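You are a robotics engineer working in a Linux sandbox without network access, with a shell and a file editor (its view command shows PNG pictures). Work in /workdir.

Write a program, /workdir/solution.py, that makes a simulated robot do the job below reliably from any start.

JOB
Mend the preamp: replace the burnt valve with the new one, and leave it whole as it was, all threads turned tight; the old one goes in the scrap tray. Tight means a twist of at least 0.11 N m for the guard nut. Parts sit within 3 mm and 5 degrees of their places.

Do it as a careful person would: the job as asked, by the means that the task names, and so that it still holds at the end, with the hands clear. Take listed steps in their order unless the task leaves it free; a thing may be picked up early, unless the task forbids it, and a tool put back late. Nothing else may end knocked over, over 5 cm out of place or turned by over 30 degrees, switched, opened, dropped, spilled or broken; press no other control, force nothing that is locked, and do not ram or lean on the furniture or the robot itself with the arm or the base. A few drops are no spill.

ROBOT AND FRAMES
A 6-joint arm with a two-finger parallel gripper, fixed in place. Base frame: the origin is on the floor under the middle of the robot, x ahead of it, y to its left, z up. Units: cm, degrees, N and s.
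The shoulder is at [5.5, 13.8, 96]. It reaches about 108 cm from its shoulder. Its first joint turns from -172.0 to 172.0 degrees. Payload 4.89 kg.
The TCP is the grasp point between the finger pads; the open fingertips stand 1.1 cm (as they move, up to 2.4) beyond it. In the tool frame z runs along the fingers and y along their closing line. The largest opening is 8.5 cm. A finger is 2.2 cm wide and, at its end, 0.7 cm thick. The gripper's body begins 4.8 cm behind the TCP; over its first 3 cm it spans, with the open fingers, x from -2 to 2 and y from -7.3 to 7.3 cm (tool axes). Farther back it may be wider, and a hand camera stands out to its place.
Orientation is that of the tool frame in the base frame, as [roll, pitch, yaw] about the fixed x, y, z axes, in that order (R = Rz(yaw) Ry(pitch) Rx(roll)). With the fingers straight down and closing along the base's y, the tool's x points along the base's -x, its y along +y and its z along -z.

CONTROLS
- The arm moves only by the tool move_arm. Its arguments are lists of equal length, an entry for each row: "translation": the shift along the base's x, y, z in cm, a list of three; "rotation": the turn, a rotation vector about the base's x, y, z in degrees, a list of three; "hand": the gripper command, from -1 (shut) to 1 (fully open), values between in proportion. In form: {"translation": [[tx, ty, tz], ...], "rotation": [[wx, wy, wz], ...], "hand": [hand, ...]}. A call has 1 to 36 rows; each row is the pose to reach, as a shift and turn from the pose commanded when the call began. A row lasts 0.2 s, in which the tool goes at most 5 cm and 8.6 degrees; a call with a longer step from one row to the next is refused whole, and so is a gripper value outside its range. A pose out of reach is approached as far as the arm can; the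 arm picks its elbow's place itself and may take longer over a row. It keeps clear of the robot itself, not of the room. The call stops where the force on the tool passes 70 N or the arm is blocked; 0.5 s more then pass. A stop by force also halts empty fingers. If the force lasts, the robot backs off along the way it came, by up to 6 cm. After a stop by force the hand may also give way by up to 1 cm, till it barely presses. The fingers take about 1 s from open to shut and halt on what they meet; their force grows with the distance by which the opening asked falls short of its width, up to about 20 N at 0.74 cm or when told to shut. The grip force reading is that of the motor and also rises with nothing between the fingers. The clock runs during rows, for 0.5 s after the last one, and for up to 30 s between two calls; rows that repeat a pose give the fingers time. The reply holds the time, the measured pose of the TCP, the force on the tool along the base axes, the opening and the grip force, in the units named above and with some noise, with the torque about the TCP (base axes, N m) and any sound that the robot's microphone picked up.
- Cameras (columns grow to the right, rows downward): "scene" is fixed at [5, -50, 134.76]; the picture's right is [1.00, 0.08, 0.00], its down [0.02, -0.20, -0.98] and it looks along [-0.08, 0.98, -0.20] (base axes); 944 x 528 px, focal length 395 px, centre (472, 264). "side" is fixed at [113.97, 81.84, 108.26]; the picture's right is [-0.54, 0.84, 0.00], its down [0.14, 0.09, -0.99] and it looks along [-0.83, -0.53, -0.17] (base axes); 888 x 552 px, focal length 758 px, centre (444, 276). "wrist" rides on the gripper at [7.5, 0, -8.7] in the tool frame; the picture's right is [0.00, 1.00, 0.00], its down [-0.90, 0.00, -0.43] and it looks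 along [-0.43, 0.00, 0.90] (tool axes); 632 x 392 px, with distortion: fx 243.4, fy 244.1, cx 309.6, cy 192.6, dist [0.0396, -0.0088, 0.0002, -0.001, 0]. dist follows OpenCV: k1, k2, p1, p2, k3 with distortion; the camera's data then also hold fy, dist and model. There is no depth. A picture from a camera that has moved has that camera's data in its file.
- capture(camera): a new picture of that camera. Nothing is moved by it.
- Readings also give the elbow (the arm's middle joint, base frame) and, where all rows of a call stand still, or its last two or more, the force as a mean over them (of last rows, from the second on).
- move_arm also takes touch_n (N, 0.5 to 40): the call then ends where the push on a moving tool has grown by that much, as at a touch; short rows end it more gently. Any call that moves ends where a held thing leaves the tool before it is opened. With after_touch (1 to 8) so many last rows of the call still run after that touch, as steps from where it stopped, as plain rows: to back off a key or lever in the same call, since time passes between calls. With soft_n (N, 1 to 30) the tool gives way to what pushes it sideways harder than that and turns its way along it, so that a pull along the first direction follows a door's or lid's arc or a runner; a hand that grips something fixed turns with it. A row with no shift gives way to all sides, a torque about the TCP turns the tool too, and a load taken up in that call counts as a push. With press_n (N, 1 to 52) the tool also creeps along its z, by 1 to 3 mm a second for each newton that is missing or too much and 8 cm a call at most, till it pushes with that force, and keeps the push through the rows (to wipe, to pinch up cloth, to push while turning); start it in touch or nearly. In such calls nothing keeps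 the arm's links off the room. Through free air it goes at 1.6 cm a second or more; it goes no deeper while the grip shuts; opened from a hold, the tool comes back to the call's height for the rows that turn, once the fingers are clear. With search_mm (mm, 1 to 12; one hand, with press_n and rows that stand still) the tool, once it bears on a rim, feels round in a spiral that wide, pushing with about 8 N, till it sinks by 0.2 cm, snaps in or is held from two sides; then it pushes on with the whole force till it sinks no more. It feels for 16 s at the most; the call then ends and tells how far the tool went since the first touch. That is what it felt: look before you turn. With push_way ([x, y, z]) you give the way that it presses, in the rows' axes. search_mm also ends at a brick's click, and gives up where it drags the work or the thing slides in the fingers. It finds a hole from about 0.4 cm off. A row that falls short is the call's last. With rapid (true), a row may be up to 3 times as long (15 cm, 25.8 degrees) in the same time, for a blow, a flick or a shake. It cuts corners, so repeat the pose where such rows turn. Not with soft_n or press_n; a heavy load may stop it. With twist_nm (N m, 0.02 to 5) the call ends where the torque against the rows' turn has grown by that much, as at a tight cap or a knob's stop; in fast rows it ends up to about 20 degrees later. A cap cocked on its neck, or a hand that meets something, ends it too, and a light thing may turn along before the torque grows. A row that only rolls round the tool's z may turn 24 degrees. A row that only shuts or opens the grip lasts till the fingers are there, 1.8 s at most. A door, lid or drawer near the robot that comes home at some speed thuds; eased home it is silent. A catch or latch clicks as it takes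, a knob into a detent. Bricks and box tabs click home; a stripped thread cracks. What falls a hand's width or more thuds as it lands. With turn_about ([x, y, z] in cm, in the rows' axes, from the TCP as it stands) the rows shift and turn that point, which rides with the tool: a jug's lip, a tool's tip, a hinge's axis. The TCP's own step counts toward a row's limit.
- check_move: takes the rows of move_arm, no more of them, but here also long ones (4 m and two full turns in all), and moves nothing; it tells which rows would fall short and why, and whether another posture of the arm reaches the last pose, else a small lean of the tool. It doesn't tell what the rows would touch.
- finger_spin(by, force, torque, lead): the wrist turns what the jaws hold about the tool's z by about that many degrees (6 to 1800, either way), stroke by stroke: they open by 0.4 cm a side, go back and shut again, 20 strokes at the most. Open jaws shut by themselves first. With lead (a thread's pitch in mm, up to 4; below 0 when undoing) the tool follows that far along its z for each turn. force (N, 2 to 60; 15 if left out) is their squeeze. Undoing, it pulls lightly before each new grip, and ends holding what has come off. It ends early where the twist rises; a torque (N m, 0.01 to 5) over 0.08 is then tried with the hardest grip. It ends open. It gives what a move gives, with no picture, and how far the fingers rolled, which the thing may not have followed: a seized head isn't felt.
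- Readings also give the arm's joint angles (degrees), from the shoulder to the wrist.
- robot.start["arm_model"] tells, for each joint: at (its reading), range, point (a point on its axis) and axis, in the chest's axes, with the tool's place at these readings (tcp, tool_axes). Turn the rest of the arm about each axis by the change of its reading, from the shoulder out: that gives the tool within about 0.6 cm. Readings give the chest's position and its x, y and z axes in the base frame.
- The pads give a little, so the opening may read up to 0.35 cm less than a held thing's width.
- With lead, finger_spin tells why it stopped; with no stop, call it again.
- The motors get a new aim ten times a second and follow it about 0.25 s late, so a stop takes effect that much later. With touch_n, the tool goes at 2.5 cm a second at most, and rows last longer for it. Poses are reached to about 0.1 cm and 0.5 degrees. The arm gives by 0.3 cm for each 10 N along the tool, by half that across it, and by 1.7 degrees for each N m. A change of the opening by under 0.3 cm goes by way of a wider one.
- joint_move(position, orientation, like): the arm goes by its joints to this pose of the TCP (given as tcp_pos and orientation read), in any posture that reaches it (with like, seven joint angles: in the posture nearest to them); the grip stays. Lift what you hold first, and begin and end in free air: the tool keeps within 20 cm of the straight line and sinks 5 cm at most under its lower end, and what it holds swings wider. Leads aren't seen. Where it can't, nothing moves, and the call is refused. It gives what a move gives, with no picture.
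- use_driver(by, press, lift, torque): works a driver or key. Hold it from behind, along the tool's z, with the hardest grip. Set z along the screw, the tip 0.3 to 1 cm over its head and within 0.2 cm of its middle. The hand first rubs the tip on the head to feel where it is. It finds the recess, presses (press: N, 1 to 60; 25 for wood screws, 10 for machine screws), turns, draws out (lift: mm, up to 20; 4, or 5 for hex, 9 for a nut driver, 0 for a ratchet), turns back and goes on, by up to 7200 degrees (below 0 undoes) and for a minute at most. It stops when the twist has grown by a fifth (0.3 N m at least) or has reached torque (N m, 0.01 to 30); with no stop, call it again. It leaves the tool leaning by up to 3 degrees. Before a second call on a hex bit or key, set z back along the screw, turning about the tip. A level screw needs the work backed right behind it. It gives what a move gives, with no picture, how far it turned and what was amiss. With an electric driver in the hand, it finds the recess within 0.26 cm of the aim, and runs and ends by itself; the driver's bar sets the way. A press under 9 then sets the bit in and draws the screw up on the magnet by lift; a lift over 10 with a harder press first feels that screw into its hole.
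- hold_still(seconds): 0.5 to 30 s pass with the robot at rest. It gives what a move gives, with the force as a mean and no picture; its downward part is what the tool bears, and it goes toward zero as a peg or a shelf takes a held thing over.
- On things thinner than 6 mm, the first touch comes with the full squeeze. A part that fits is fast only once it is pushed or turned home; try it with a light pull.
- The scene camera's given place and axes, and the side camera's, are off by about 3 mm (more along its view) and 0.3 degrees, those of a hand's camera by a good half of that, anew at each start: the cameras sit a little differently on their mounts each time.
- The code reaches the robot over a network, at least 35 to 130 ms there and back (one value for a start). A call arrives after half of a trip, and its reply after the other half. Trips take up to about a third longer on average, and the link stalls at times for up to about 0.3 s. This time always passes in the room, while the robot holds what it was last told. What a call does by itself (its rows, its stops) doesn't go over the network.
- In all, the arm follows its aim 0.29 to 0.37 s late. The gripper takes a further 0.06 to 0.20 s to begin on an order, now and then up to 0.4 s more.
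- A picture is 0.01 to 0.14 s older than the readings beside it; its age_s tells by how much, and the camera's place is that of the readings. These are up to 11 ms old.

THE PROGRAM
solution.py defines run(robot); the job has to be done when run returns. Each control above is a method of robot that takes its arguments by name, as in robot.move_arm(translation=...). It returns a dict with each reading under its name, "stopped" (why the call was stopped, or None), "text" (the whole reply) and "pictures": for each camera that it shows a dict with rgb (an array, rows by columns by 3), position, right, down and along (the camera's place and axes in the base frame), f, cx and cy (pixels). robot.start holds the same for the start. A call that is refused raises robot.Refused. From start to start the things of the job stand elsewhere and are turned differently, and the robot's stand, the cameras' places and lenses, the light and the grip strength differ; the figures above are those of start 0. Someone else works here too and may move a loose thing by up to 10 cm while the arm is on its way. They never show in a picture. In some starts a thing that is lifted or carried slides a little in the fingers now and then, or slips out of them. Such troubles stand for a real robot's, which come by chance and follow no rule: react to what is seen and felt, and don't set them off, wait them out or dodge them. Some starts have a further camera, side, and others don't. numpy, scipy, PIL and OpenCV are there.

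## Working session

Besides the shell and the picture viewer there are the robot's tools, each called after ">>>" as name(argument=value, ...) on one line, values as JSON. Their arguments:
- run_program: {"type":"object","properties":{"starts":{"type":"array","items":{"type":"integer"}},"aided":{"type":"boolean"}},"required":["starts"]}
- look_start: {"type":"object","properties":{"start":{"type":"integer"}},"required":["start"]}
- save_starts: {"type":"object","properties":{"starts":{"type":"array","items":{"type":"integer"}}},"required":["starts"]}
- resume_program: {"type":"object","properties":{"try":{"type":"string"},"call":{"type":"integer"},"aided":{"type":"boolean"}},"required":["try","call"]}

Start 0 reads:
t: 0.0
tcp_pos: [56.45, 15.18, 106.73]
orientation: [-180.0, 0.0, 180.0]
force: [-0.3, -0.1, 0.6]
torque: [0.02, 0.02, 0.04]
opening: 8.56
grasp_force: 0.0
joint angles: [2.0, 3.3, 0.0, 97.7, 101.1, 90.0, 2.0]
elbow: [8.36, 0.85, 138.76]
chest position: [0.01, 0.01, 95.99]
chest axes: [[1.0, 0.0, 0.0], [0.0, 1.0, 0.0], [0.0, 0.0, 1.0]]
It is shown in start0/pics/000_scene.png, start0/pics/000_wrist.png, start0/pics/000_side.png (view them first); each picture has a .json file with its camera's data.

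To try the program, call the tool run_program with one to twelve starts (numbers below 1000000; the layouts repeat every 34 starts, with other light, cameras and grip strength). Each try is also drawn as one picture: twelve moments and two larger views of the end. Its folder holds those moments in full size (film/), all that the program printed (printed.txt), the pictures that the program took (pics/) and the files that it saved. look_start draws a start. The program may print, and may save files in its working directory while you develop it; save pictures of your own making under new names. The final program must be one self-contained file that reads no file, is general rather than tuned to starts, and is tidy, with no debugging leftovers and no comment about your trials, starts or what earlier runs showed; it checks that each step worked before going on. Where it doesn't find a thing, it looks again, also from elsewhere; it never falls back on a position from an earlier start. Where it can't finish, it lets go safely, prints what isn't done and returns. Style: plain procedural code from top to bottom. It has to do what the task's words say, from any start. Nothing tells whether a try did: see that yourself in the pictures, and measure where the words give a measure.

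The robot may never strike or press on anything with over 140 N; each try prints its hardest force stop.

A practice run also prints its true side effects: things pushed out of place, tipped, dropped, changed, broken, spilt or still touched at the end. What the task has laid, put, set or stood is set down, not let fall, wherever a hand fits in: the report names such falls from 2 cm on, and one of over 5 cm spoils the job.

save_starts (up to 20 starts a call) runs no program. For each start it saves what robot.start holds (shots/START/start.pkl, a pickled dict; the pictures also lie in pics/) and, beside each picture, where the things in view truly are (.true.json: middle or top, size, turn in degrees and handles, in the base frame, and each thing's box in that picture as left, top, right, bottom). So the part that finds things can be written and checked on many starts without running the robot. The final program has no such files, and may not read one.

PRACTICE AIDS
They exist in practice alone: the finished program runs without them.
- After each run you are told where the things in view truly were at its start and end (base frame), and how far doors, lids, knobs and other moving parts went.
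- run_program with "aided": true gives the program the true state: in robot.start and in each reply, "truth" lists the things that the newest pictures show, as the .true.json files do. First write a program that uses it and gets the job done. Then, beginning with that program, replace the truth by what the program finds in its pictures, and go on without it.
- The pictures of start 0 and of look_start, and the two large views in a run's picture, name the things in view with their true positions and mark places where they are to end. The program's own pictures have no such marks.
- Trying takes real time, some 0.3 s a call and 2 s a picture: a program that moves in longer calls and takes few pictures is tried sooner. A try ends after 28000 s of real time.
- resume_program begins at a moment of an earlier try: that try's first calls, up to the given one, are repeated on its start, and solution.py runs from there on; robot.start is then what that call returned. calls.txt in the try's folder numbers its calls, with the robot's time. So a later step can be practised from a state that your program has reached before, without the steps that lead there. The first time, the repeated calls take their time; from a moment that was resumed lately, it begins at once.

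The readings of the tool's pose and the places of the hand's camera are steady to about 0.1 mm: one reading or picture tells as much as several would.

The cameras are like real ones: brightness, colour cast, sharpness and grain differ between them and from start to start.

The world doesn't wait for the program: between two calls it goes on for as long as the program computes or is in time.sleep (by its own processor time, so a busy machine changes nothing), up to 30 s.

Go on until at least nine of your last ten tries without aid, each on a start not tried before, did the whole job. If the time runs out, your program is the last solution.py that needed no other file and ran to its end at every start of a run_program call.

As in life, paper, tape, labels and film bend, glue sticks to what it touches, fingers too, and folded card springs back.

```bash
cd /workdir; ls -laR . | head -50; cat start0/pics/*.json; nproc; python3 -V
```

```text
.:
total 16
drwxr-xr-x  4 agent agent 4096 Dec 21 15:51 .
drwxr-xr-x 22 root  root  4096 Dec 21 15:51 ..
drwxr-xr-x  2 agent agent 4096 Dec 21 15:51 pics
drwxr-xr-x  3 agent agent 4096 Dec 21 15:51 start0

./pics:
total 8
drwxr-xr-x 2 agent agent 4096 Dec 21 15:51 .
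drwxr-xr-x 4 agent agent 4096 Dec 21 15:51 ..

./start0:
total 12
drwxr-xr-x 3 agent agent 4096 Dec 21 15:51 .
drwxr-xr-x 4 agent agent 4096 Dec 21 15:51 ..
drwxr-xr-x 2 agent agent 4096 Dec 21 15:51 pics

./start0/pics:
total 1440
drwxr-xr-x 2 agent agent   4096 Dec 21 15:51 .
drwxr-xr-x 3 agent agent   4096 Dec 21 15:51 ..
-rw-r--r-- 1 agent agent    193 Jan  1  1970 000_scene.json
-rw-r--r-- 1 agent agent 546147 Jan  1  1970 000_scene.png
-rw-r--r-- 1 agent agent    194 Jan  1  1970 000_side.json
-rw-r--r-- 1 agent agent 569030 Jan  1  1970 000_side.png
-rw-r--r-- 1 agent agent    268 Jan  1  1970 000_wrist.json
-rw-r--r-- 1 agent agent 332098 Jan  1  1970 000_wrist.png
{"position": [5.0, -50.0, 134.76], "right": [0.9964, 0.0847, 0.0], "down": [0.0167, -0.1968, -0.9803], "along": [-0.0831, 0.9768, -0.1975], "f": 394.6, "cx": 472.0, "cy": 264.0, "age_s": 0.104}{"position": [113.97, 81.84, 108.26], "right": [-0.5394, 0.842, 0.0], "down": [0.143, 0.0916, -0.9855], "along": [-0.8298, -0.5316, -0.1699], "f": 758.3, "cx": 444.0, "cy": 276.0, "age_s": 0.09}{"position": [48.93, 15.12, 115.38], "right": [-0.0007, 1.0, 0.0007], "down": [0.902, 0.0004, 0.4316], "along": [0.4316, 0.001, -0.902], "f": 243.4, "cx": 309.6, "cy": 192.6, "fy": 244.1, "dist": [0.0396, -0.0088, 0.0002, -0.001, 0], "model": "radial", "age_s": 0.034}2
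Python 3.13.15
```

View /workdir/start0/pics/000_scene.png

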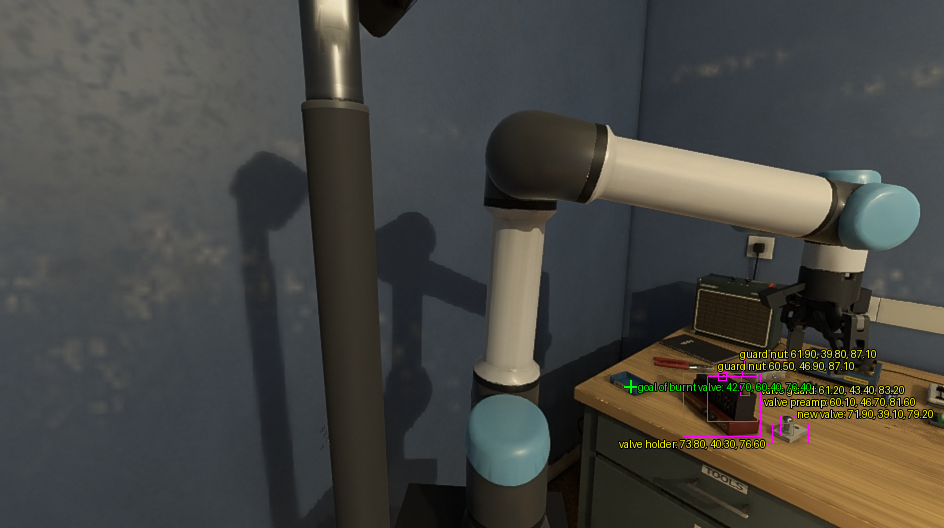

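View /workdir/start0/pics/000_wrist.png

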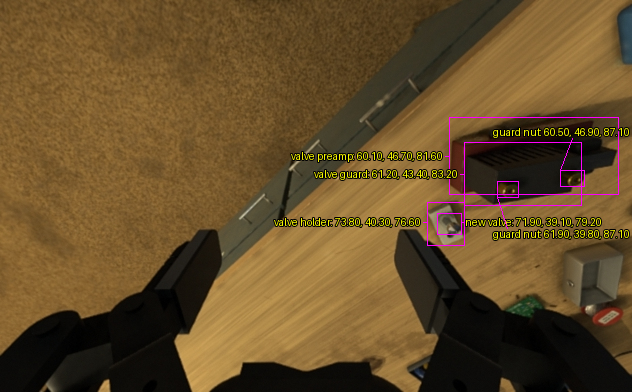

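View /workdir/start0/pics/000_side.png

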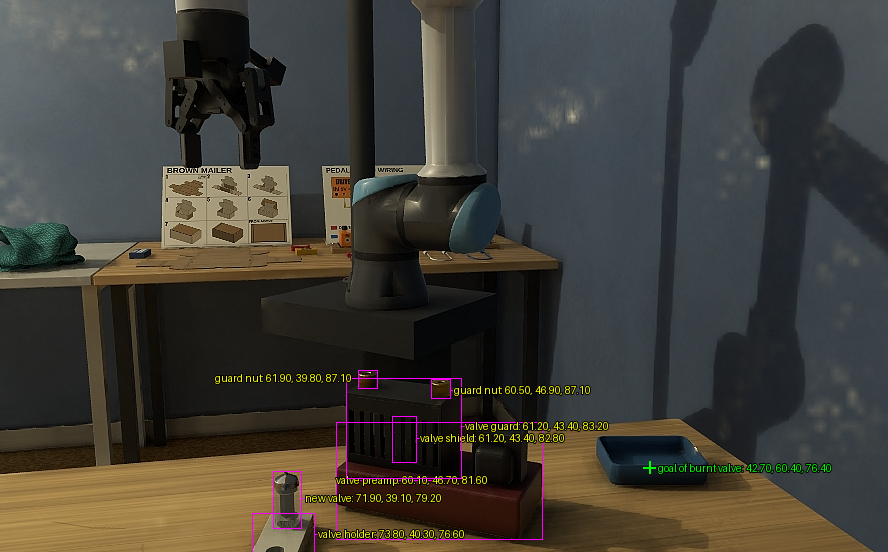

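>>> save_starts(starts=[0,1,2,3,4,5,6,7,8,9,10,11,12,13,14,15,16,17,18,19])

```text
shots/0: start.pkl, pics/000_scene.true.json, pics/000_wrist.true.json, pics/000_side.true.json
shots/1: start.pkl, pics/000_scene.true.json, pics/000_wrist.true.json, pics/000_side.true.json
shots/2: start.pkl, pics/000_scene.true.json, pics/000_wrist.true.json, pics/000_side.true.json
shots/3: start.pkl, pics/000_scene.true.json, pics/000_wrist.true.json, pics/000_side.true.json
shots/4: start.pkl, pics/000_scene.true.json, pics/000_wrist.true.json, pics/000_side.true.json
shots/5: start.pkl, pics/000_scene.true.json, pics/000_wrist.true.json, pics/000_side.true.json
shots/6: start.pkl, pics/000_scene.true.json, pics/000_wrist.true.json, pics/000_side.true.json
shots/7: start.pkl, pics/000_scene.true.json, pics/000_wrist.true.json, pics/000_side.true.json
shots/8: start.pkl, pics/000_scene.true.json, pics/000_wrist.true.json, pics/000_side.true.json
shots/9: start.pkl, pics/000_scene.true.json, pics/000_wrist.true.json, pics/000_side.true.json
shots/10: start.pkl, pics/000_scene.true.json, pics/000_wrist.true.json, pics/000_side.true.json
shots/11: start.pkl, pics/000_scene.true.json, pics/000_wrist.true.json, pics/000_side.true.json
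shots/12: start.pkl, pics/000_scene.true.json, pics/000_wrist.true.json, pics/000_side.true.json
shots/13: start.pkl, pics/000_scene.true.json, pics/000_wrist.true.json, pics/000_side.true.json
shots/14: start.pkl, pics/000_scene.true.json, pics/000_wrist.true.json, pics/000_side.true.json
shots/15: start.pkl, pics/000_scene.true.json, pics/000_wrist.true.json, pics/000_side.true.json
shots/16: start.pkl, pics/000_scene.true.json, pics/000_wrist.true.json, pics/000_side.true.json
shots/17: start.pkl, pics/000_scene.true.json, pics/000_wrist.true.json, pics/000_side.true.json
shots/18: start.pkl, pics/000_scene.true.json, pics/000_wrist.true.json, pics/000_side.true.json
shots/19: start.pkl, pics/000_scene.true.json, pics/000_wrist.true.json, pics/000_side.true.json
```

>>> look_start(start=1)

```text
t: 0.0
tcp_pos: [52.65, 13.18, 106.76]
orientation: [180.0, 0.0, -179.9]
force: [0.1, -0.4, 0.8]
torque: [0.0, -0.01, 0.01]
opening: 8.55
grasp_force: 0.0
joint angles: [-0.3, -2.6, 0.0, 103.6, 101.0, 90.0, -0.3]
elbow: [3.82, 0.63, 138.47]
chest position: [-0.01, 0.01, 96.0]
chest axes: [[1.0, 0.0004, 0.0], [-0.0004, 1.0, 0.0], [0.0, 0.0, 1.0]]
pictures: runs/002_start1/pics/000_scene.png, runs/002_start1/pics/000_wrist.png, runs/002_start1/pics/000_side.png
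```

```bash
cd /workdir; ls shots/0 shots/0/pics; for c in scene wrist side; do cat shots/0/pics/000_$c.true.json; echo; done; python3 -c "
import pickle
s=pickle.load(open('shots/0/start.pkl','rb'))
for k,v in s.items():
    if k=='pictures':
        for c,p in v.items(): print(c,{a:(b if a!='rgb' else b.shape) for a,b in p.items()})
    else: print(k,repr(v))
"
```

```text
shots/0:
pics
start.pkl

shots/0/pics:
000_scene.json
000_scene.png
000_scene.true.json
000_side.json
000_side.png
000_side.true.json
000_wrist.json
000_wrist.png
000_wrist.true.json
{"time_s": 0.0, "things": [{"name": "valve preamp", "centre": [60.1, 46.7, 81.6], "size": [17.0, 8.8, 11.3], "yaw": -79.0, "tilt": 0, "foot_top_z": [76.0, 87.3], "box": [683, 373, 760, 436]}, {"name": "valve shield", "centre": [61.2, 43.4, 82.8], "size": [2.9, 2.9, 5.8], "yaw": -79.0, "tilt": 0, "foot_top_z": [79.9, 85.7]}, {"name": "valve guard", "centre": [61.2, 43.4, 83.2], "size": [9.2, 4.8, 6.6], "yaw": -79.0, "tilt": 0, "foot_top_z": [79.9, 86.5], "box": [707, 376, 757, 421]}, {"name": "new valve", "centre": [71.9, 39.1, 79.2], "size": [2.1, 2.1, 5.2], "yaw": -59.0, "tilt": 0, "foot_top_z": [76.6, 81.8], "box": [780, 415, 793, 435]}, {"name": "guard nut", "centre": [60.5, 46.9, 87.1], "size": [1.7, 1.7, 1.2], "yaw": -79.0, "tilt": 0, "foot_top_z": [86.5, 87.7], "box": [718, 372, 726, 380]}, {"name": "guard nut", "centre": [61.9, 39.8, 87.1], "size": [1.7, 1.7, 1.2], "yaw": -79.0, "tilt": 0, "foot_top_z": [86.5, 87.7], "box": [740, 387, 749, 395]}, {"name": "scrap", "top": [42.7, 60.4, 76.4], "size": [8.9, 6.9], "yaw": -56.0}, {"name": "valve holder", "centre": [73.8, 40.3, 76.6], "size": [3.6, 8.0, 1.2], "yaw": -59.0, "tilt": 0, "foot_top_z": [76.0, 77.2], "box": [772, 423, 808, 443]}]}
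{"time_s": 0.0, "things": [{"name": "valve preamp", "centre": [60.1, 46.7, 81.6], "size": [17.0, 8.8, 11.3], "yaw": -79.0, "tilt": 0, "foot_top_z": [76.0, 87.3], "box": [449, 117, 618, 194]}, {"name": "valve shield", "centre": [61.2, 43.4, 82.8], "size": [2.9, 2.9, 5.8], "yaw": -79.0, "tilt": 0, "foot_top_z": [79.9, 85.7]}, {"name": "valve guard", "centre": [61.2, 43.4, 83.2], "size": [9.2, 4.8, 6.6], "yaw": -79.0, "tilt": 0, "foot_top_z": [79.9, 86.5], "box": [464, 142, 581, 205]}, {"name": "new valve", "centre": [71.9, 39.1, 79.2], "size": [2.1, 2.1, 5.2], "yaw": -59.0, "tilt": 0, "foot_top_z": [76.6, 81.8], "box": [437, 213, 461, 234]}, {"name": "guard nut", "centre": [60.5, 46.9, 87.1], "size": [1.7, 1.7, 1.2], "yaw": -79.0, "tilt": 0, "foot_top_z": [86.5, 87.7], "box": [560, 170, 584, 186]}, {"name": "guard nut", "centre": [61.9, 39.8, 87.1], "size": [1.7, 1.7, 1.2], "yaw": -79.0, "tilt": 0, "foot_top_z": [86.5, 87.7], "box": [497, 181, 518, 197]}, {"name": "scrap", "top": [42.7, 60.4, 76.4], "size": [8.9, 6.9], "yaw": -56.0}, {"name": "valve holder", "centre": [73.8, 40.3, 76.6], "size": [3.6, 8.0, 1.2], "yaw": -59.0, "tilt": 0, "foot_top_z": [76.0, 77.2], "box": [427, 202, 464, 245]}]}
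{"time_s": 0.0, "things": [{"name": "valve preamp", "centre": [60.1, 46.7, 81.6], "size": [17.0, 8.8, 11.3], "yaw": -79.0, "tilt": 0, "foot_top_z": [76.0, 87.3], "box": [336, 422, 542, 539]}, {"name": "valve shield", "centre": [61.2, 43.4, 82.8], "size": [2.9, 2.9, 5.8], "yaw": -79.0, "tilt": 0, "foot_top_z": [79.9, 85.7], "box": [392, 416, 416, 462]}, {"name": "valve guard", "centre": [61.2, 43.4, 83.2], "size": [9.2, 4.8, 6.6], "yaw": -79.0, "tilt": 0, "foot_top_z": [79.9, 86.5], "box": [346, 378, 461, 478]}, {"name": "new valve", "centre": [71.9, 39.1, 79.2], "size": [2.1, 2.1, 5.2], "yaw": -59.0, "tilt": 0, "foot_top_z": [76.6, 81.8], "box": [273, 471, 301, 528]}, {"name": "guard nut", "centre": [60.5, 46.9, 87.1], "size": [1.7, 1.7, 1.2], "yaw": -79.0, "tilt": 0, "foot_top_z": [86.5, 87.7], "box": [431, 379, 450, 398]}, {"name": "guard nut", "centre": [61.9, 39.8, 87.1], "size": [1.7, 1.7, 1.2], "yaw": -79.0, "tilt": 0, "foot_top_z": [86.5, 87.7], "box": [358, 370, 377, 388]}, {"name": "scrap", "top": [42.7, 60.4, 76.4], "size": [8.9, 6.9], "yaw": -56.0}, {"name": "valve holder", "centre": [73.8, 40.3, 76.6], "size": [3.6, 8.0, 1.2], "yaw": -59.0, "tilt": 0, "foot_top_z": [76.0, 77.2], "box": [252, 513, 314, 552]}]}
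stopped None
text 't: 0.0\ntcp_pos: [56.45, 15.18, 106.73]\norientation: [-180.0, 0.0, 180.0]\nforce: [-0.3, -0.1, 0.6]\ntorque: [0.02, 0.02, 0.04]\nopening: 8.56\ngrasp_force: 0.0\njoint angles: [2.0, 3.3, 0.0, 97.7, 101.1, 90.0, 2.0]\nelbow: [8.36, 0.85, 138.76]\nchest position: [0.01, 0.01, 95.99]\nchest axes: [[1.0, 0.0, 0.0], [0.0, 1.0, 0.0], [0.0, 0.0, 1.0]]'
t 0.0
tcp_pos [56.45, 15.18, 106.73]
orientation [-180.0, 0.0, 180.0]
force [-0.3, -0.1, 0.6]
torque [0.02, 0.02, 0.04]
opening 8.56
grasp_force 0.0
joint angles [2.0, 3.3, 0.0, 97.7, 101.1, 90.0, 2.0]
elbow [8.36, 0.85, 138.76]
chest position [0.01, 0.01, 95.99]
chest axes [[1.0, 0.0, 0.0], [0.0, 1.0, 0.0], [0.0, 0.0, 1.0]]
scene {'position': array([  5.  , -50.  , 134.76]), 'right': array([0.9964, 0.0847, 0.    ]), 'down': array([ 0.0167, -0.1968, -0.9803]), 'along': array([-0.0831,  0.9768, -0.1975]), 'f': 394.6, 'cx': 472.0, 'cy': 264.0, 'age_s': 0.104, 'rgb': (528, 944, 3)}
wrist {'position': array([ 48.93,  15.12, 115.38]), 'right': array([-7.e-04,  1.e+00,  7.e-04]), 'down': array([9.020e-01, 4.000e-04, 4.316e-01]), 'along': array([ 0.4316,  0.001 , -0.902 ]), 'f': 243.4, 'cx': 309.6, 'cy': 192.6, 'fy': 244.1, 'dist': array([ 0.0396, -0.0088,  0.0002, -0.001 ,  0.    ]), 'model': 'radial', 'age_s': 0.034, 'rgb': (392, 632, 3)}
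side {'position': array([113.97,  81.84, 108.26]), 'right': array([-0.5394,  0.842 ,  0.    ]), 'down': array([ 0.143 ,  0.0916, -0.9855]), 'along': array([-0.8298, -0.5316, -0.1699]), 'f': 758.3, 'cx': 444.0, 'cy': 276.0, 'age_s': 0.09, 'rgb': (552, 888, 3)}
arm_model {'at': [2.02, 3.33, 0.0, 97.73, 101.06, 90.0, 2.02], 'range': [[-170.0, 170.0], [-95.0, 112.0], [0.0, 0.0], [2.0, 164.0], [-66.0, 273.0], [-170.0, 170.0], [-175.0, 175.0]], 'point': [[6.0, 0.0, 0.0], [5.51, 13.79, 0.0], [5.51, 13.79, 0.0], [8.44, 0.79, 42.43], [46.89, 2.15, 34.91], [46.44, 14.84, 34.91], [56.44, 15.19, 24.91]], 'axis': [[0.0, 0.0, 1.0], [-0.0353, 0.9994, 0.0], [0.0, 0.0, 0.0], [-0.0353, 0.9994, 0.0], [0.0353, -0.9994, 0.0], [-0.9994, -0.0353, -0.0001], [0.0001, 0.0, -1.0]], 'slides': [False, False, False, False, False, False, False], 'tcp': [56.44, 15.19, 10.71], 'tool_axes': [[-1.0, -0.0001, -0.0001], [-0.0001, 1.0, 0.0], [0.0001, 0.0, -1.0]]}
```

View /workdir/runs/002_start1/pics/000_side.png

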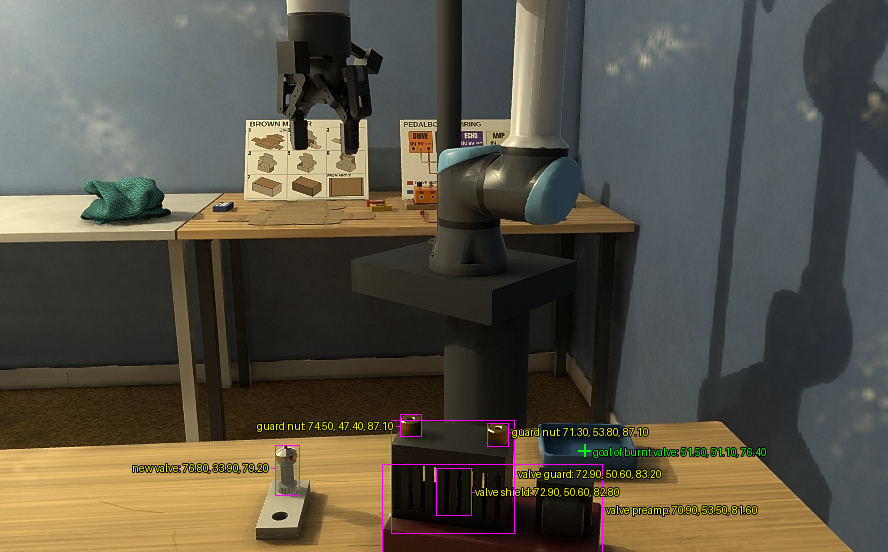

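```bash
cd /workdir; cat > tab.py <<'E'
import json,glob,pickle,sys
for s in range(20):
    st=pickle.load(open(f'shots/{s}/start.pkl','rb'))
    th={}
    for f in glob.glob(f'shots/{s}/pics/*.true.json'):
        for t in json.load(open(f))['things']:
            th[(t['name'],tuple(t.get('centre',t.get('top'))))]=t
    print(s,st['tcp_pos'],st['orientation'],list(st['pictures']),st['pictures']['wrist']['f'],st['pictures']['wrist']['rgb'].shape, st['pictures']['scene']['position'])
    for k,t in sorted(th.items()): print('    ',k,t['size'],t['yaw'])
E
python3 tab.py
```

```text
0 [56.45, 15.18, 106.73] [-180.0, 0.0, 180.0] ['scene', 'wrist', 'side'] 243.4 (392, 632, 3) [  5.   -50.   134.76]
     ('guard nut', (60.5, 46.9, 87.1)) [1.7, 1.7, 1.2] -79.0
     ('guard nut', (61.9, 39.8, 87.1)) [1.7, 1.7, 1.2] -79.0
     ('new valve', (71.9, 39.1, 79.2)) [2.1, 2.1, 5.2] -59.0
     ('scrap', (42.7, 60.4, 76.4)) [8.9, 6.9] -56.0
     ('valve guard', (61.2, 43.4, 83.2)) [9.2, 4.8, 6.6] -79.0
     ('valve holder', (73.8, 40.3, 76.6)) [3.6, 8.0, 1.2] -59.0
     ('valve preamp', (60.1, 46.7, 81.6)) [17.0, 8.8, 11.3] -79.0
     ('valve shield', (61.2, 43.4, 82.8)) [2.9, 2.9, 5.8] -79.0
1 [52.65, 13.18, 106.76] [180.0, 0.0, -179.9] ['scene', 'wrist', 'side'] 243.4 (392, 632, 3) [  5.   -50.   134.76]
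     ('guard nut', (71.3, 53.8, 87.1)) [1.7, 1.7, 1.2] -63.0
     ('guard nut', (74.5, 47.4, 87.1)) [1.7, 1.7, 1.2] -63.0
     ('new valve', (76.8, 33.9, 79.2)) [2.1, 2.1, 5.2] -48.0
     ('scrap', (51.5, 51.1, 76.4)) [8.9, 6.9] -52.0
     ('valve guard', (72.9, 50.6, 83.2)) [9.2, 4.8, 6.6] -63.0
     ('valve preamp', (70.9, 53.5, 81.6)) [17.0, 8.8, 11.3] -63.0
     ('valve shield', (72.9, 50.6, 82.8)) [2.9, 2.9, 5.8] -63.0
2 [33.88, 34.56, 114.06] [-180.0, 0.0, -180.0] ['scene', 'wrist', 'side'] 243.4 (392, 632, 3) [  5.    65.   150.77]
     ('guard nut', (58.6, 46.8, 87.1)) [1.7, 1.7, 1.2] -31.0
     ('guard nut', (64.8, 43.1, 87.1)) [1.7, 1.7, 1.2] -31.0
     ('new valve', (68.7, 36.1, 79.2)) [2.1, 2.1, 5.2] -31.0
     ('scrap', (61.5, 62.9, 76.4)) [8.9, 6.9] -29.0
     ('valve guard', (61.7, 44.9, 83.2)) [9.2, 4.8, 6.6] -31.0
     ('valve preamp', (58.5, 46.4, 81.6)) [17.0, 8.8, 11.3] -31.0
     ('valve shield', (61.7, 44.9, 82.8)) [2.9, 2.9, 5.8] -31.0
3 [37.47, 27.88, 103.55] [-180.0, -0.1, -179.9] ['scene', 'wrist', 'side'] 243.4 (392, 632, 3) [  5.   -50.   134.76]
     ('guard nut', (71.4, 39.5, 87.1)) [1.7, 1.7, 1.2] -33.0
     ('guard nut', (77.4, 35.6, 87.1)) [1.7, 1.7, 1.2] -33.0
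     ('new valve', (76.8, 22.8, 79.2)) [2.1, 2.1, 5.2] -32.0
     ('scrap', (57.2, 52.2, 76.4)) [8.9, 6.9] -48.0
     ('scrap tray', (57.2, 52.2, 77.1)) [9.5, 7.5, 2.2] -48.0
     ('valve guard', (74.4, 37.6, 83.2)) [9.2, 4.8, 6.6] -33.0
     ('valve preamp', (71.2, 39.1, 81.6)) [17.0, 8.8, 11.3] -33.0
     ('valve shield', (74.4, 37.6, 82.8)) [2.9, 2.9, 5.8] -33.0
4 [25.37, 51.8, 104.44] [180.0, 0.0, 180.0] ['scene', 'wrist', 'side'] 243.4 (392, 632, 3) [  5.   -65.   150.96]
     ('guard nut', (68.6, 45.9, 87.1)) [1.7, 1.7, 1.2] -55.0
     ('guard nut', (72.7, 40.0, 87.1)) [1.7, 1.7, 1.2] -55.0
     ('new valve', (89.9, 32.4, 79.2)) [2.1, 2.1, 5.2] -17.0
     ('scrap', (84.3, 49.9, 76.4)) [8.9, 6.9] 3.0
     ('valve guard', (70.6, 43.0, 83.2)) [9.2, 4.8, 6.6] -55.0
     ('valve preamp', (68.3, 45.6, 81.6)) [17.0, 8.8, 11.3] -55.0
     ('valve shield', (70.6, 42.9, 82.8)) [2.9, 2.9, 5.8] -55.0
5 [22.03, 42.32, 105.34] [180.0, 0.0, -180.0] ['scene', 'wrist', 'side'] 243.4 (392, 632, 3) [ 22.   -50.   134.77]
     ('guard nut', (71.5, 39.2, 87.1)) [1.7, 1.7, 1.2] -57.0
     ('guard nut', (75.3, 33.1, 87.1)) [1.7, 1.7, 1.2] -57.0
     ('new valve', (83.1, 25.2, 79.2)) [2.1, 2.1, 5.2] -13.0
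     ('scrap', (60.8, 56.5, 76.4)) [8.9, 6.9] -47.0
     ('valve guard', (73.4, 36.2, 83.2)) [9.2, 4.8, 6.6] -57.0
     ('valve preamp', (71.2, 38.9, 81.6)) [17.0, 8.8, 11.3] -57.0
     ('valve shield', (73.4, 36.2, 82.8)) [2.9, 2.9, 5.8] -57.0
6 [63.17, 8.08, 103.28] [-180.0, 0.0, 180.0] ['scene', 'wrist', 'side'] 243.4 (392, 632, 3) [ 22.   -50.   134.76]
     ('guard nut', (70.3, 35.4, 87.1)) [1.7, 1.7, 1.2] -34.0
     ('guard nut', (76.3, 31.4, 87.1)) [1.7, 1.7, 1.2] -34.0
     ('new valve', (77.0, 22.8, 79.2)) [2.1, 2.1, 5.2] -68.0
     ('scrap', (60.8, 51.0, 76.4)) [8.9, 6.9] -13.0
     ('valve guard', (73.3, 33.4, 83.2)) [9.2, 4.8, 6.6] -34.0
     ('valve holder', (79.0, 23.6, 76.6)) [3.6, 8.0, 1.2] -68.0
     ('valve preamp', (70.2, 35.0, 81.6)) [17.0, 8.8, 11.3] -34.0
     ('valve shield', (73.3, 33.4, 82.8)) [2.9, 2.9, 5.8] -34.0
7 [54.3, 3.32, 106.41] [180.0, 0.0, 180.0] ['scene', 'wrist', 'side'] 243.4 (392, 632, 3) [ 22.   -65.   134.97]
     ('guard nut', (70.7, 39.9, 87.1)) [1.7, 1.7, 1.2] -49.0
     ('guard nut', (75.4, 34.5, 87.1)) [1.7, 1.7, 1.2] -49.0
     ('new valve', (88.0, 31.0, 79.2)) [2.1, 2.1, 5.2] -38.0
     ('scrap', (83.9, 50.8, 76.4)) [8.9, 6.9] -102.0
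     ('valve guard', (73.1, 37.2, 83.2)) [9.2, 4.8, 6.6] -49.0
     ('valve preamp', (70.5, 39.6, 81.6)) [17.0, 8.8, 11.3] -49.0
     ('valve shield', (73.1, 37.2, 82.8)) [2.9, 2.9, 5.8] -49.0
8 [41.99, 26.87, 110.49] [180.0, 0.1, 180.0] ['scene', 'wrist', 'side'] 243.4 (392, 632, 3) [  5.   -65.   134.77]
     ('guard nut', (66.4, 36.6, 87.1)) [1.7, 1.7, 1.2] -95.0
     ('guard nut', (67.0, 43.7, 87.1)) [1.7, 1.7, 1.2] -95.0
     ('new valve', (83.4, 37.4, 79.2)) [2.1, 2.1, 5.2] -41.0
     ('scrap', (55.8, 60.6, 76.4)) [8.9, 6.9] -49.0
     ('valve guard', (66.7, 40.1, 83.2)) [9.2, 4.8, 6.6] -95.0
     ('valve preamp', (66.6, 43.7, 81.6)) [17.0, 8.8, 11.3] -95.0
     ('valve shield', (66.7, 40.1, 82.8)) [2.9, 2.9, 5.8] -95.0
9 [28.17, 42.54, 112.79] [180.0, 0.0, -180.0] ['scene', 'wrist', 'side'] 243.4 (392, 632, 3) [ 22.   -50.   134.77]
     ('guard nut', (60.1, 50.1, 87.1)) [1.7, 1.7, 1.2] -75.0
     ('guard nut', (61.9, 43.1, 87.1)) [1.7, 1.7, 1.2] -75.0
     ('new valve', (75.1, 44.7, 79.2)) [2.1, 2.1, 5.2] -64.0
     ('scrap', (50.3, 67.6, 76.4)) [8.9, 6.9] -52.0
     ('valve guard', (61.0, 46.6, 83.2)) [9.2, 4.8, 6.6] -75.0
     ('valve preamp', (59.7, 49.9, 81.6)) [17.0, 8.8, 11.3] -75.0
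     ('valve shield', (61.0, 46.6, 82.8)) [2.9, 2.9, 5.8] -75.0
10 [43.92, 38.27, 113.93] [-180.0, 0.0, 180.0] ['scene', 'wrist', 'side'] 243.4 (392, 632, 3) [  5.   -50.   134.77]
     ('guard nut', (74.6, 55.9, 87.1)) [1.7, 1.7, 1.2] -36.0
     ('guard nut', (80.4, 51.7, 87.1)) [1.7, 1.7, 1.2] -36.0
     ('new valve', (87.7, 47.1, 79.2)) [2.1, 2.1, 5.2] -45.0
     ('scrap', (62.1, 66.0, 76.4)) [8.9, 6.9] -36.0
     ('valve guard', (77.5, 53.8, 83.2)) [9.2, 4.8, 6.6] -36.0
     ('valve preamp', (74.5, 55.6, 81.6)) [17.0, 8.8, 11.3] -36.0
     ('valve shield', (77.5, 53.8, 82.8)) [2.9, 2.9, 5.8] -36.0
11 [48.68, -9.71, 105.44] [180.0, 0.0, -179.9] ['scene', 'wrist', 'side'] 243.4 (392, 632, 3) [ 22.    65.   150.77]
     ('guard nut', (80.7, 43.8, 87.1)) [1.7, 1.7, 1.2] -44.0
     ('guard nut', (85.8, 38.8, 87.1)) [1.7, 1.7, 1.2] -44.0
     ('new valve', (65.5, 27.5, 79.2)) [2.1, 2.1, 5.2] -54.0
     ('scrap', (57.8, 39.3, 76.4)) [8.9, 6.9] -13.0
     ('valve guard', (83.2, 41.3, 83.2)) [9.2, 4.8, 6.6] -44.0
     ('valve preamp', (80.4, 43.5, 81.6)) [17.0, 8.8, 11.3] -44.0
     ('valve shield', (83.2, 41.3, 82.8)) [2.9, 2.9, 5.8] -44.0
12 [43.8, 19.32, 112.82] [180.0, 0.1, 180.0] ['scene', 'wrist', 'side'] 243.4 (392, 632, 3) [ 40.   -50.   134.97]
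     ('guard nut', (51.5, 50.2, 87.1)) [1.7, 1.7, 1.2] -50.0
     ('guard nut', (56.1, 44.6, 87.1)) [1.7, 1.7, 1.2] -50.0
     ('new valve', (68.7, 37.7, 79.2)) [2.1, 2.1, 5.2] -32.0
     ('scrap', (63.5, 55.8, 76.4)) [8.9, 6.9] -54.0
     ('valve guard', (53.8, 47.4, 83.2)) [9.2, 4.8, 6.6] -50.0
     ('valve preamp', (51.2, 49.9, 81.6)) [17.0, 8.8, 11.3] -50.0
     ('valve shield', (53.8, 47.4, 82.8)) [2.9, 2.9, 5.8] -50.0
13 [19.4, 40.96, 109.78] [-180.0, 0.0, 180.0] ['scene', 'wrist', 'side'] 243.4 (392, 632, 3) [ 22.   -50.   134.76]
     ('guard nut', (75.9, 41.4, 87.1)) [1.7, 1.7, 1.2] 1.0
     ('guard nut', (83.1, 41.5, 87.1)) [1.7, 1.7, 1.2] 1.0
     ('new valve', (85.5, 32.1, 79.2)) [2.1, 2.1, 5.2] -65.0
     ('scrap', (62.0, 51.8, 76.4)) [8.9, 6.9] -55.0
     ('valve guard', (79.5, 41.5, 83.2)) [9.2, 4.8, 6.6] 1.0
     ('valve preamp', (76.0, 41.0, 81.6)) [17.0, 8.8, 11.3] 1.0
     ('valve shield', (79.5, 41.5, 82.8)) [2.9, 2.9, 5.8] 1.0
14 [52.86, 18.68, 108.46] [-180.0, 0.0, -180.0] ['scene', 'wrist', 'side'] 243.4 (392, 632, 3) [ 40.   -65.   150.77]
     ('guard nut', (59.8, 41.3, 87.1)) [1.7, 1.7, 1.2] -45.0
     ('guard nut', (64.9, 36.2, 87.1)) [1.7, 1.7, 1.2] -45.0
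     ('new valve', (70.3, 43.6, 79.2)) [2.1, 2.1, 5.2] -20.0
     ('scrap', (52.2, 63.1, 76.4)) [8.9, 6.9] -67.0
     ('valve guard', (62.3, 38.8, 83.2)) [9.2, 4.8, 6.6] -45.0
     ('valve preamp', (59.6, 41.0, 81.6)) [17.0, 8.8, 11.3] -45.0
     ('valve shield', (62.3, 38.8, 82.8)) [2.9, 2.9, 5.8] -45.0
15 [37.52, 39.03, 112.21] [-180.0, 0.0, -180.0] ['scene', 'wrist', 'side'] 243.4 (392, 632, 3) [  5.   -50.   134.77]
     ('guard nut', (76.9, 45.2, 87.1)) [1.7, 1.7, 1.2] -24.0
     ('guard nut', (83.5, 42.3, 87.1)) [1.7, 1.7, 1.2] -24.0
     ('new valve', (87.6, 33.9, 79.2)) [2.1, 2.1, 5.2] -41.0
     ('scrap', (60.4, 42.9, 76.4)) [8.9, 6.9] -48.0
     ('scrap tray', (60.4, 42.9, 77.1)) [9.5, 7.5, 2.2] -48.0
     ('valve guard', (80.2, 43.8, 83.2)) [9.2, 4.8, 6.6] -24.0
     ('valve preamp', (76.9, 44.8, 81.6)) [17.0, 8.8, 11.3] -24.0
     ('valve shield', (80.2, 43.8, 82.8)) [2.9, 2.9, 5.8] -24.0
16 [35.82, 26.53, 111.25] [-180.0, 0.0, 180.0] ['scene', 'wrist', 'side'] 243.4 (392, 632, 3) [  5.   -50.   134.96]
     ('guard nut', (67.0, 29.8, 87.1)) [1.7, 1.7, 1.2] -46.0
     ('guard nut', (72.0, 24.6, 87.1)) [1.7, 1.7, 1.2] -46.0
     ('new valve', (65.7, 44.8, 79.2)) [2.1, 2.1, 5.2] -45.0
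     ('scrap', (57.8, 55.9, 76.4)) [8.9, 6.9] 151.0
     ('valve guard', (69.5, 27.2, 83.2)) [9.2, 4.8, 6.6] -46.0
     ('valve preamp', (66.7, 29.4, 81.6)) [17.0, 8.8, 11.3] -46.0
     ('valve shield', (69.5, 27.2, 82.8)) [2.9, 2.9, 5.8] -46.0
17 [44.41, 34.2, 113.82] [-180.0, 0.0, 180.0] ['scene', 'wrist', 'side'] 243.4 (392, 632, 3) [  5.   -50.   134.76]
     ('guard nut', (72.2, 39.2, 87.1)) [1.7, 1.7, 1.2] -37.0
     ('guard nut', (77.9, 34.8, 87.1)) [1.7, 1.7, 1.2] -37.0
     ('new valve', (80.9, 22.1, 79.2)) [2.1, 2.1, 5.2] -54.0
     ('scrap', (56.6, 54.7, 76.4)) [8.9, 6.9] -26.0
     ('scrap tray', (56.6, 54.7, 77.1)) [9.5, 7.5, 2.2] -26.0
     ('valve guard', (75.0, 37.0, 83.2)) [9.2, 4.8, 6.6] -37.0
     ('valve preamp', (72.0, 38.8, 81.6)) [17.0, 8.8, 11.3] -37.0
     ('valve shield', (75.0, 37.0, 82.8)) [2.9, 2.9, 5.8] -37.0
18 [33.72, 35.59, 112.13] [-180.0, 0.0, 180.0] ['scene', 'wrist', 'side'] 243.4 (392, 632, 3) [  5.   -50.   134.96]
     ('guard nut', (69.9, 56.9, 87.1)) [1.7, 1.7, 1.2] -60.0
     ('guard nut', (73.6, 50.7, 87.1)) [1.7, 1.7, 1.2] -60.0
     ('new valve', (76.7, 39.4, 79.2)) [2.1, 2.1, 5.2] -68.0
     ('scrap', (87.7, 62.5, 76.4)) [8.9, 6.9] 86.0
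     ('valve guard', (71.7, 53.8, 83.2)) [9.2, 4.8, 6.6] -60.0
     ('valve preamp', (69.6, 56.6, 81.6)) [17.0, 8.8, 11.3] -60.0
     ('valve shield', (71.7, 53.8, 82.8)) [2.9, 2.9, 5.8] -60.0
19 [57.94, 8.75, 109.4] [-180.0, 0.0, -180.0] ['scene', 'wrist', 'side'] 243.4 (392, 632, 3) [  5.   -65.   150.76]
     ('guard nut', (67.6, 47.3, 87.1)) [1.7, 1.7, 1.2] -51.0
     ('guard nut', (72.2, 41.7, 87.1)) [1.7, 1.7, 1.2] -51.0
     ('new valve', (58.0, 36.5, 79.2)) [2.1, 2.1, 5.2] -20.0
     ('scrap', (50.1, 46.7, 76.4)) [8.9, 6.9] -14.0
     ('valve guard', (69.9, 44.5, 83.2)) [9.2, 4.8, 6.6] -51.0
     ('valve holder', (58.8, 38.6, 76.6)) [3.6, 8.0, 1.2] -20.0
     ('valve preamp', (67.3, 46.9, 81.6)) [17.0, 8.8, 11.3] -51.0
     ('valve shield', (69.9, 44.5, 82.8)) [2.9, 2.9, 5.8] -51.0
```

```bash
cd /workdir; cat > mont.py <<'E'
import sys,pickle,numpy as np,cv2
def mont(imgs,cols,scale=1.0):
    imgs=[cv2.resize(i,None,fx=scale,fy=scale,interpolation=cv2.INTER_AREA if scale<1 else cv2.INTER_CUBIC) for i in imgs]
    h=max(i.shape[0] for i in imgs);w=max(i.shape[1] for i in imgs)
    rows=(len(imgs)+cols-1)//cols
    out=np.zeros((rows*h,cols*w,3),np.uint8)
    for k,i in enumerate(imgs):
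        out[k//cols*h:k//cols*h+i.shape[0],k%cols*w:k%cols*w+i.shape[1]]=i
    return out
if __name__=='__main__':
    cam=sys.argv[1]
    ims=[]
    for s in range(int(sys.argv[2]),int(sys.argv[3])):
        st=pickle.load(open(f'shots/{s}/start.pkl','rb'))
        im=st['pictures'][cam]['rgb'][:,:,::-1].copy()
        cv2.putText(im,str(s),(10,30),0,1,(0,255,255),2)
        ims.append(im)
    cv2.imwrite('pics/m.png',mont(ims,int(sys.argv[4]),float(sys.argv[5])))
E
python3 mont.py wrist 0 20 4 0.75; cp pics/m.png pics/m_wrist.png;  python3 mont.py side 0 12 3 0.7; cp pics/m.png pics/m_side.png; python3 mont.py scene 0 12 3 0.7
```

```text
(no output)
```

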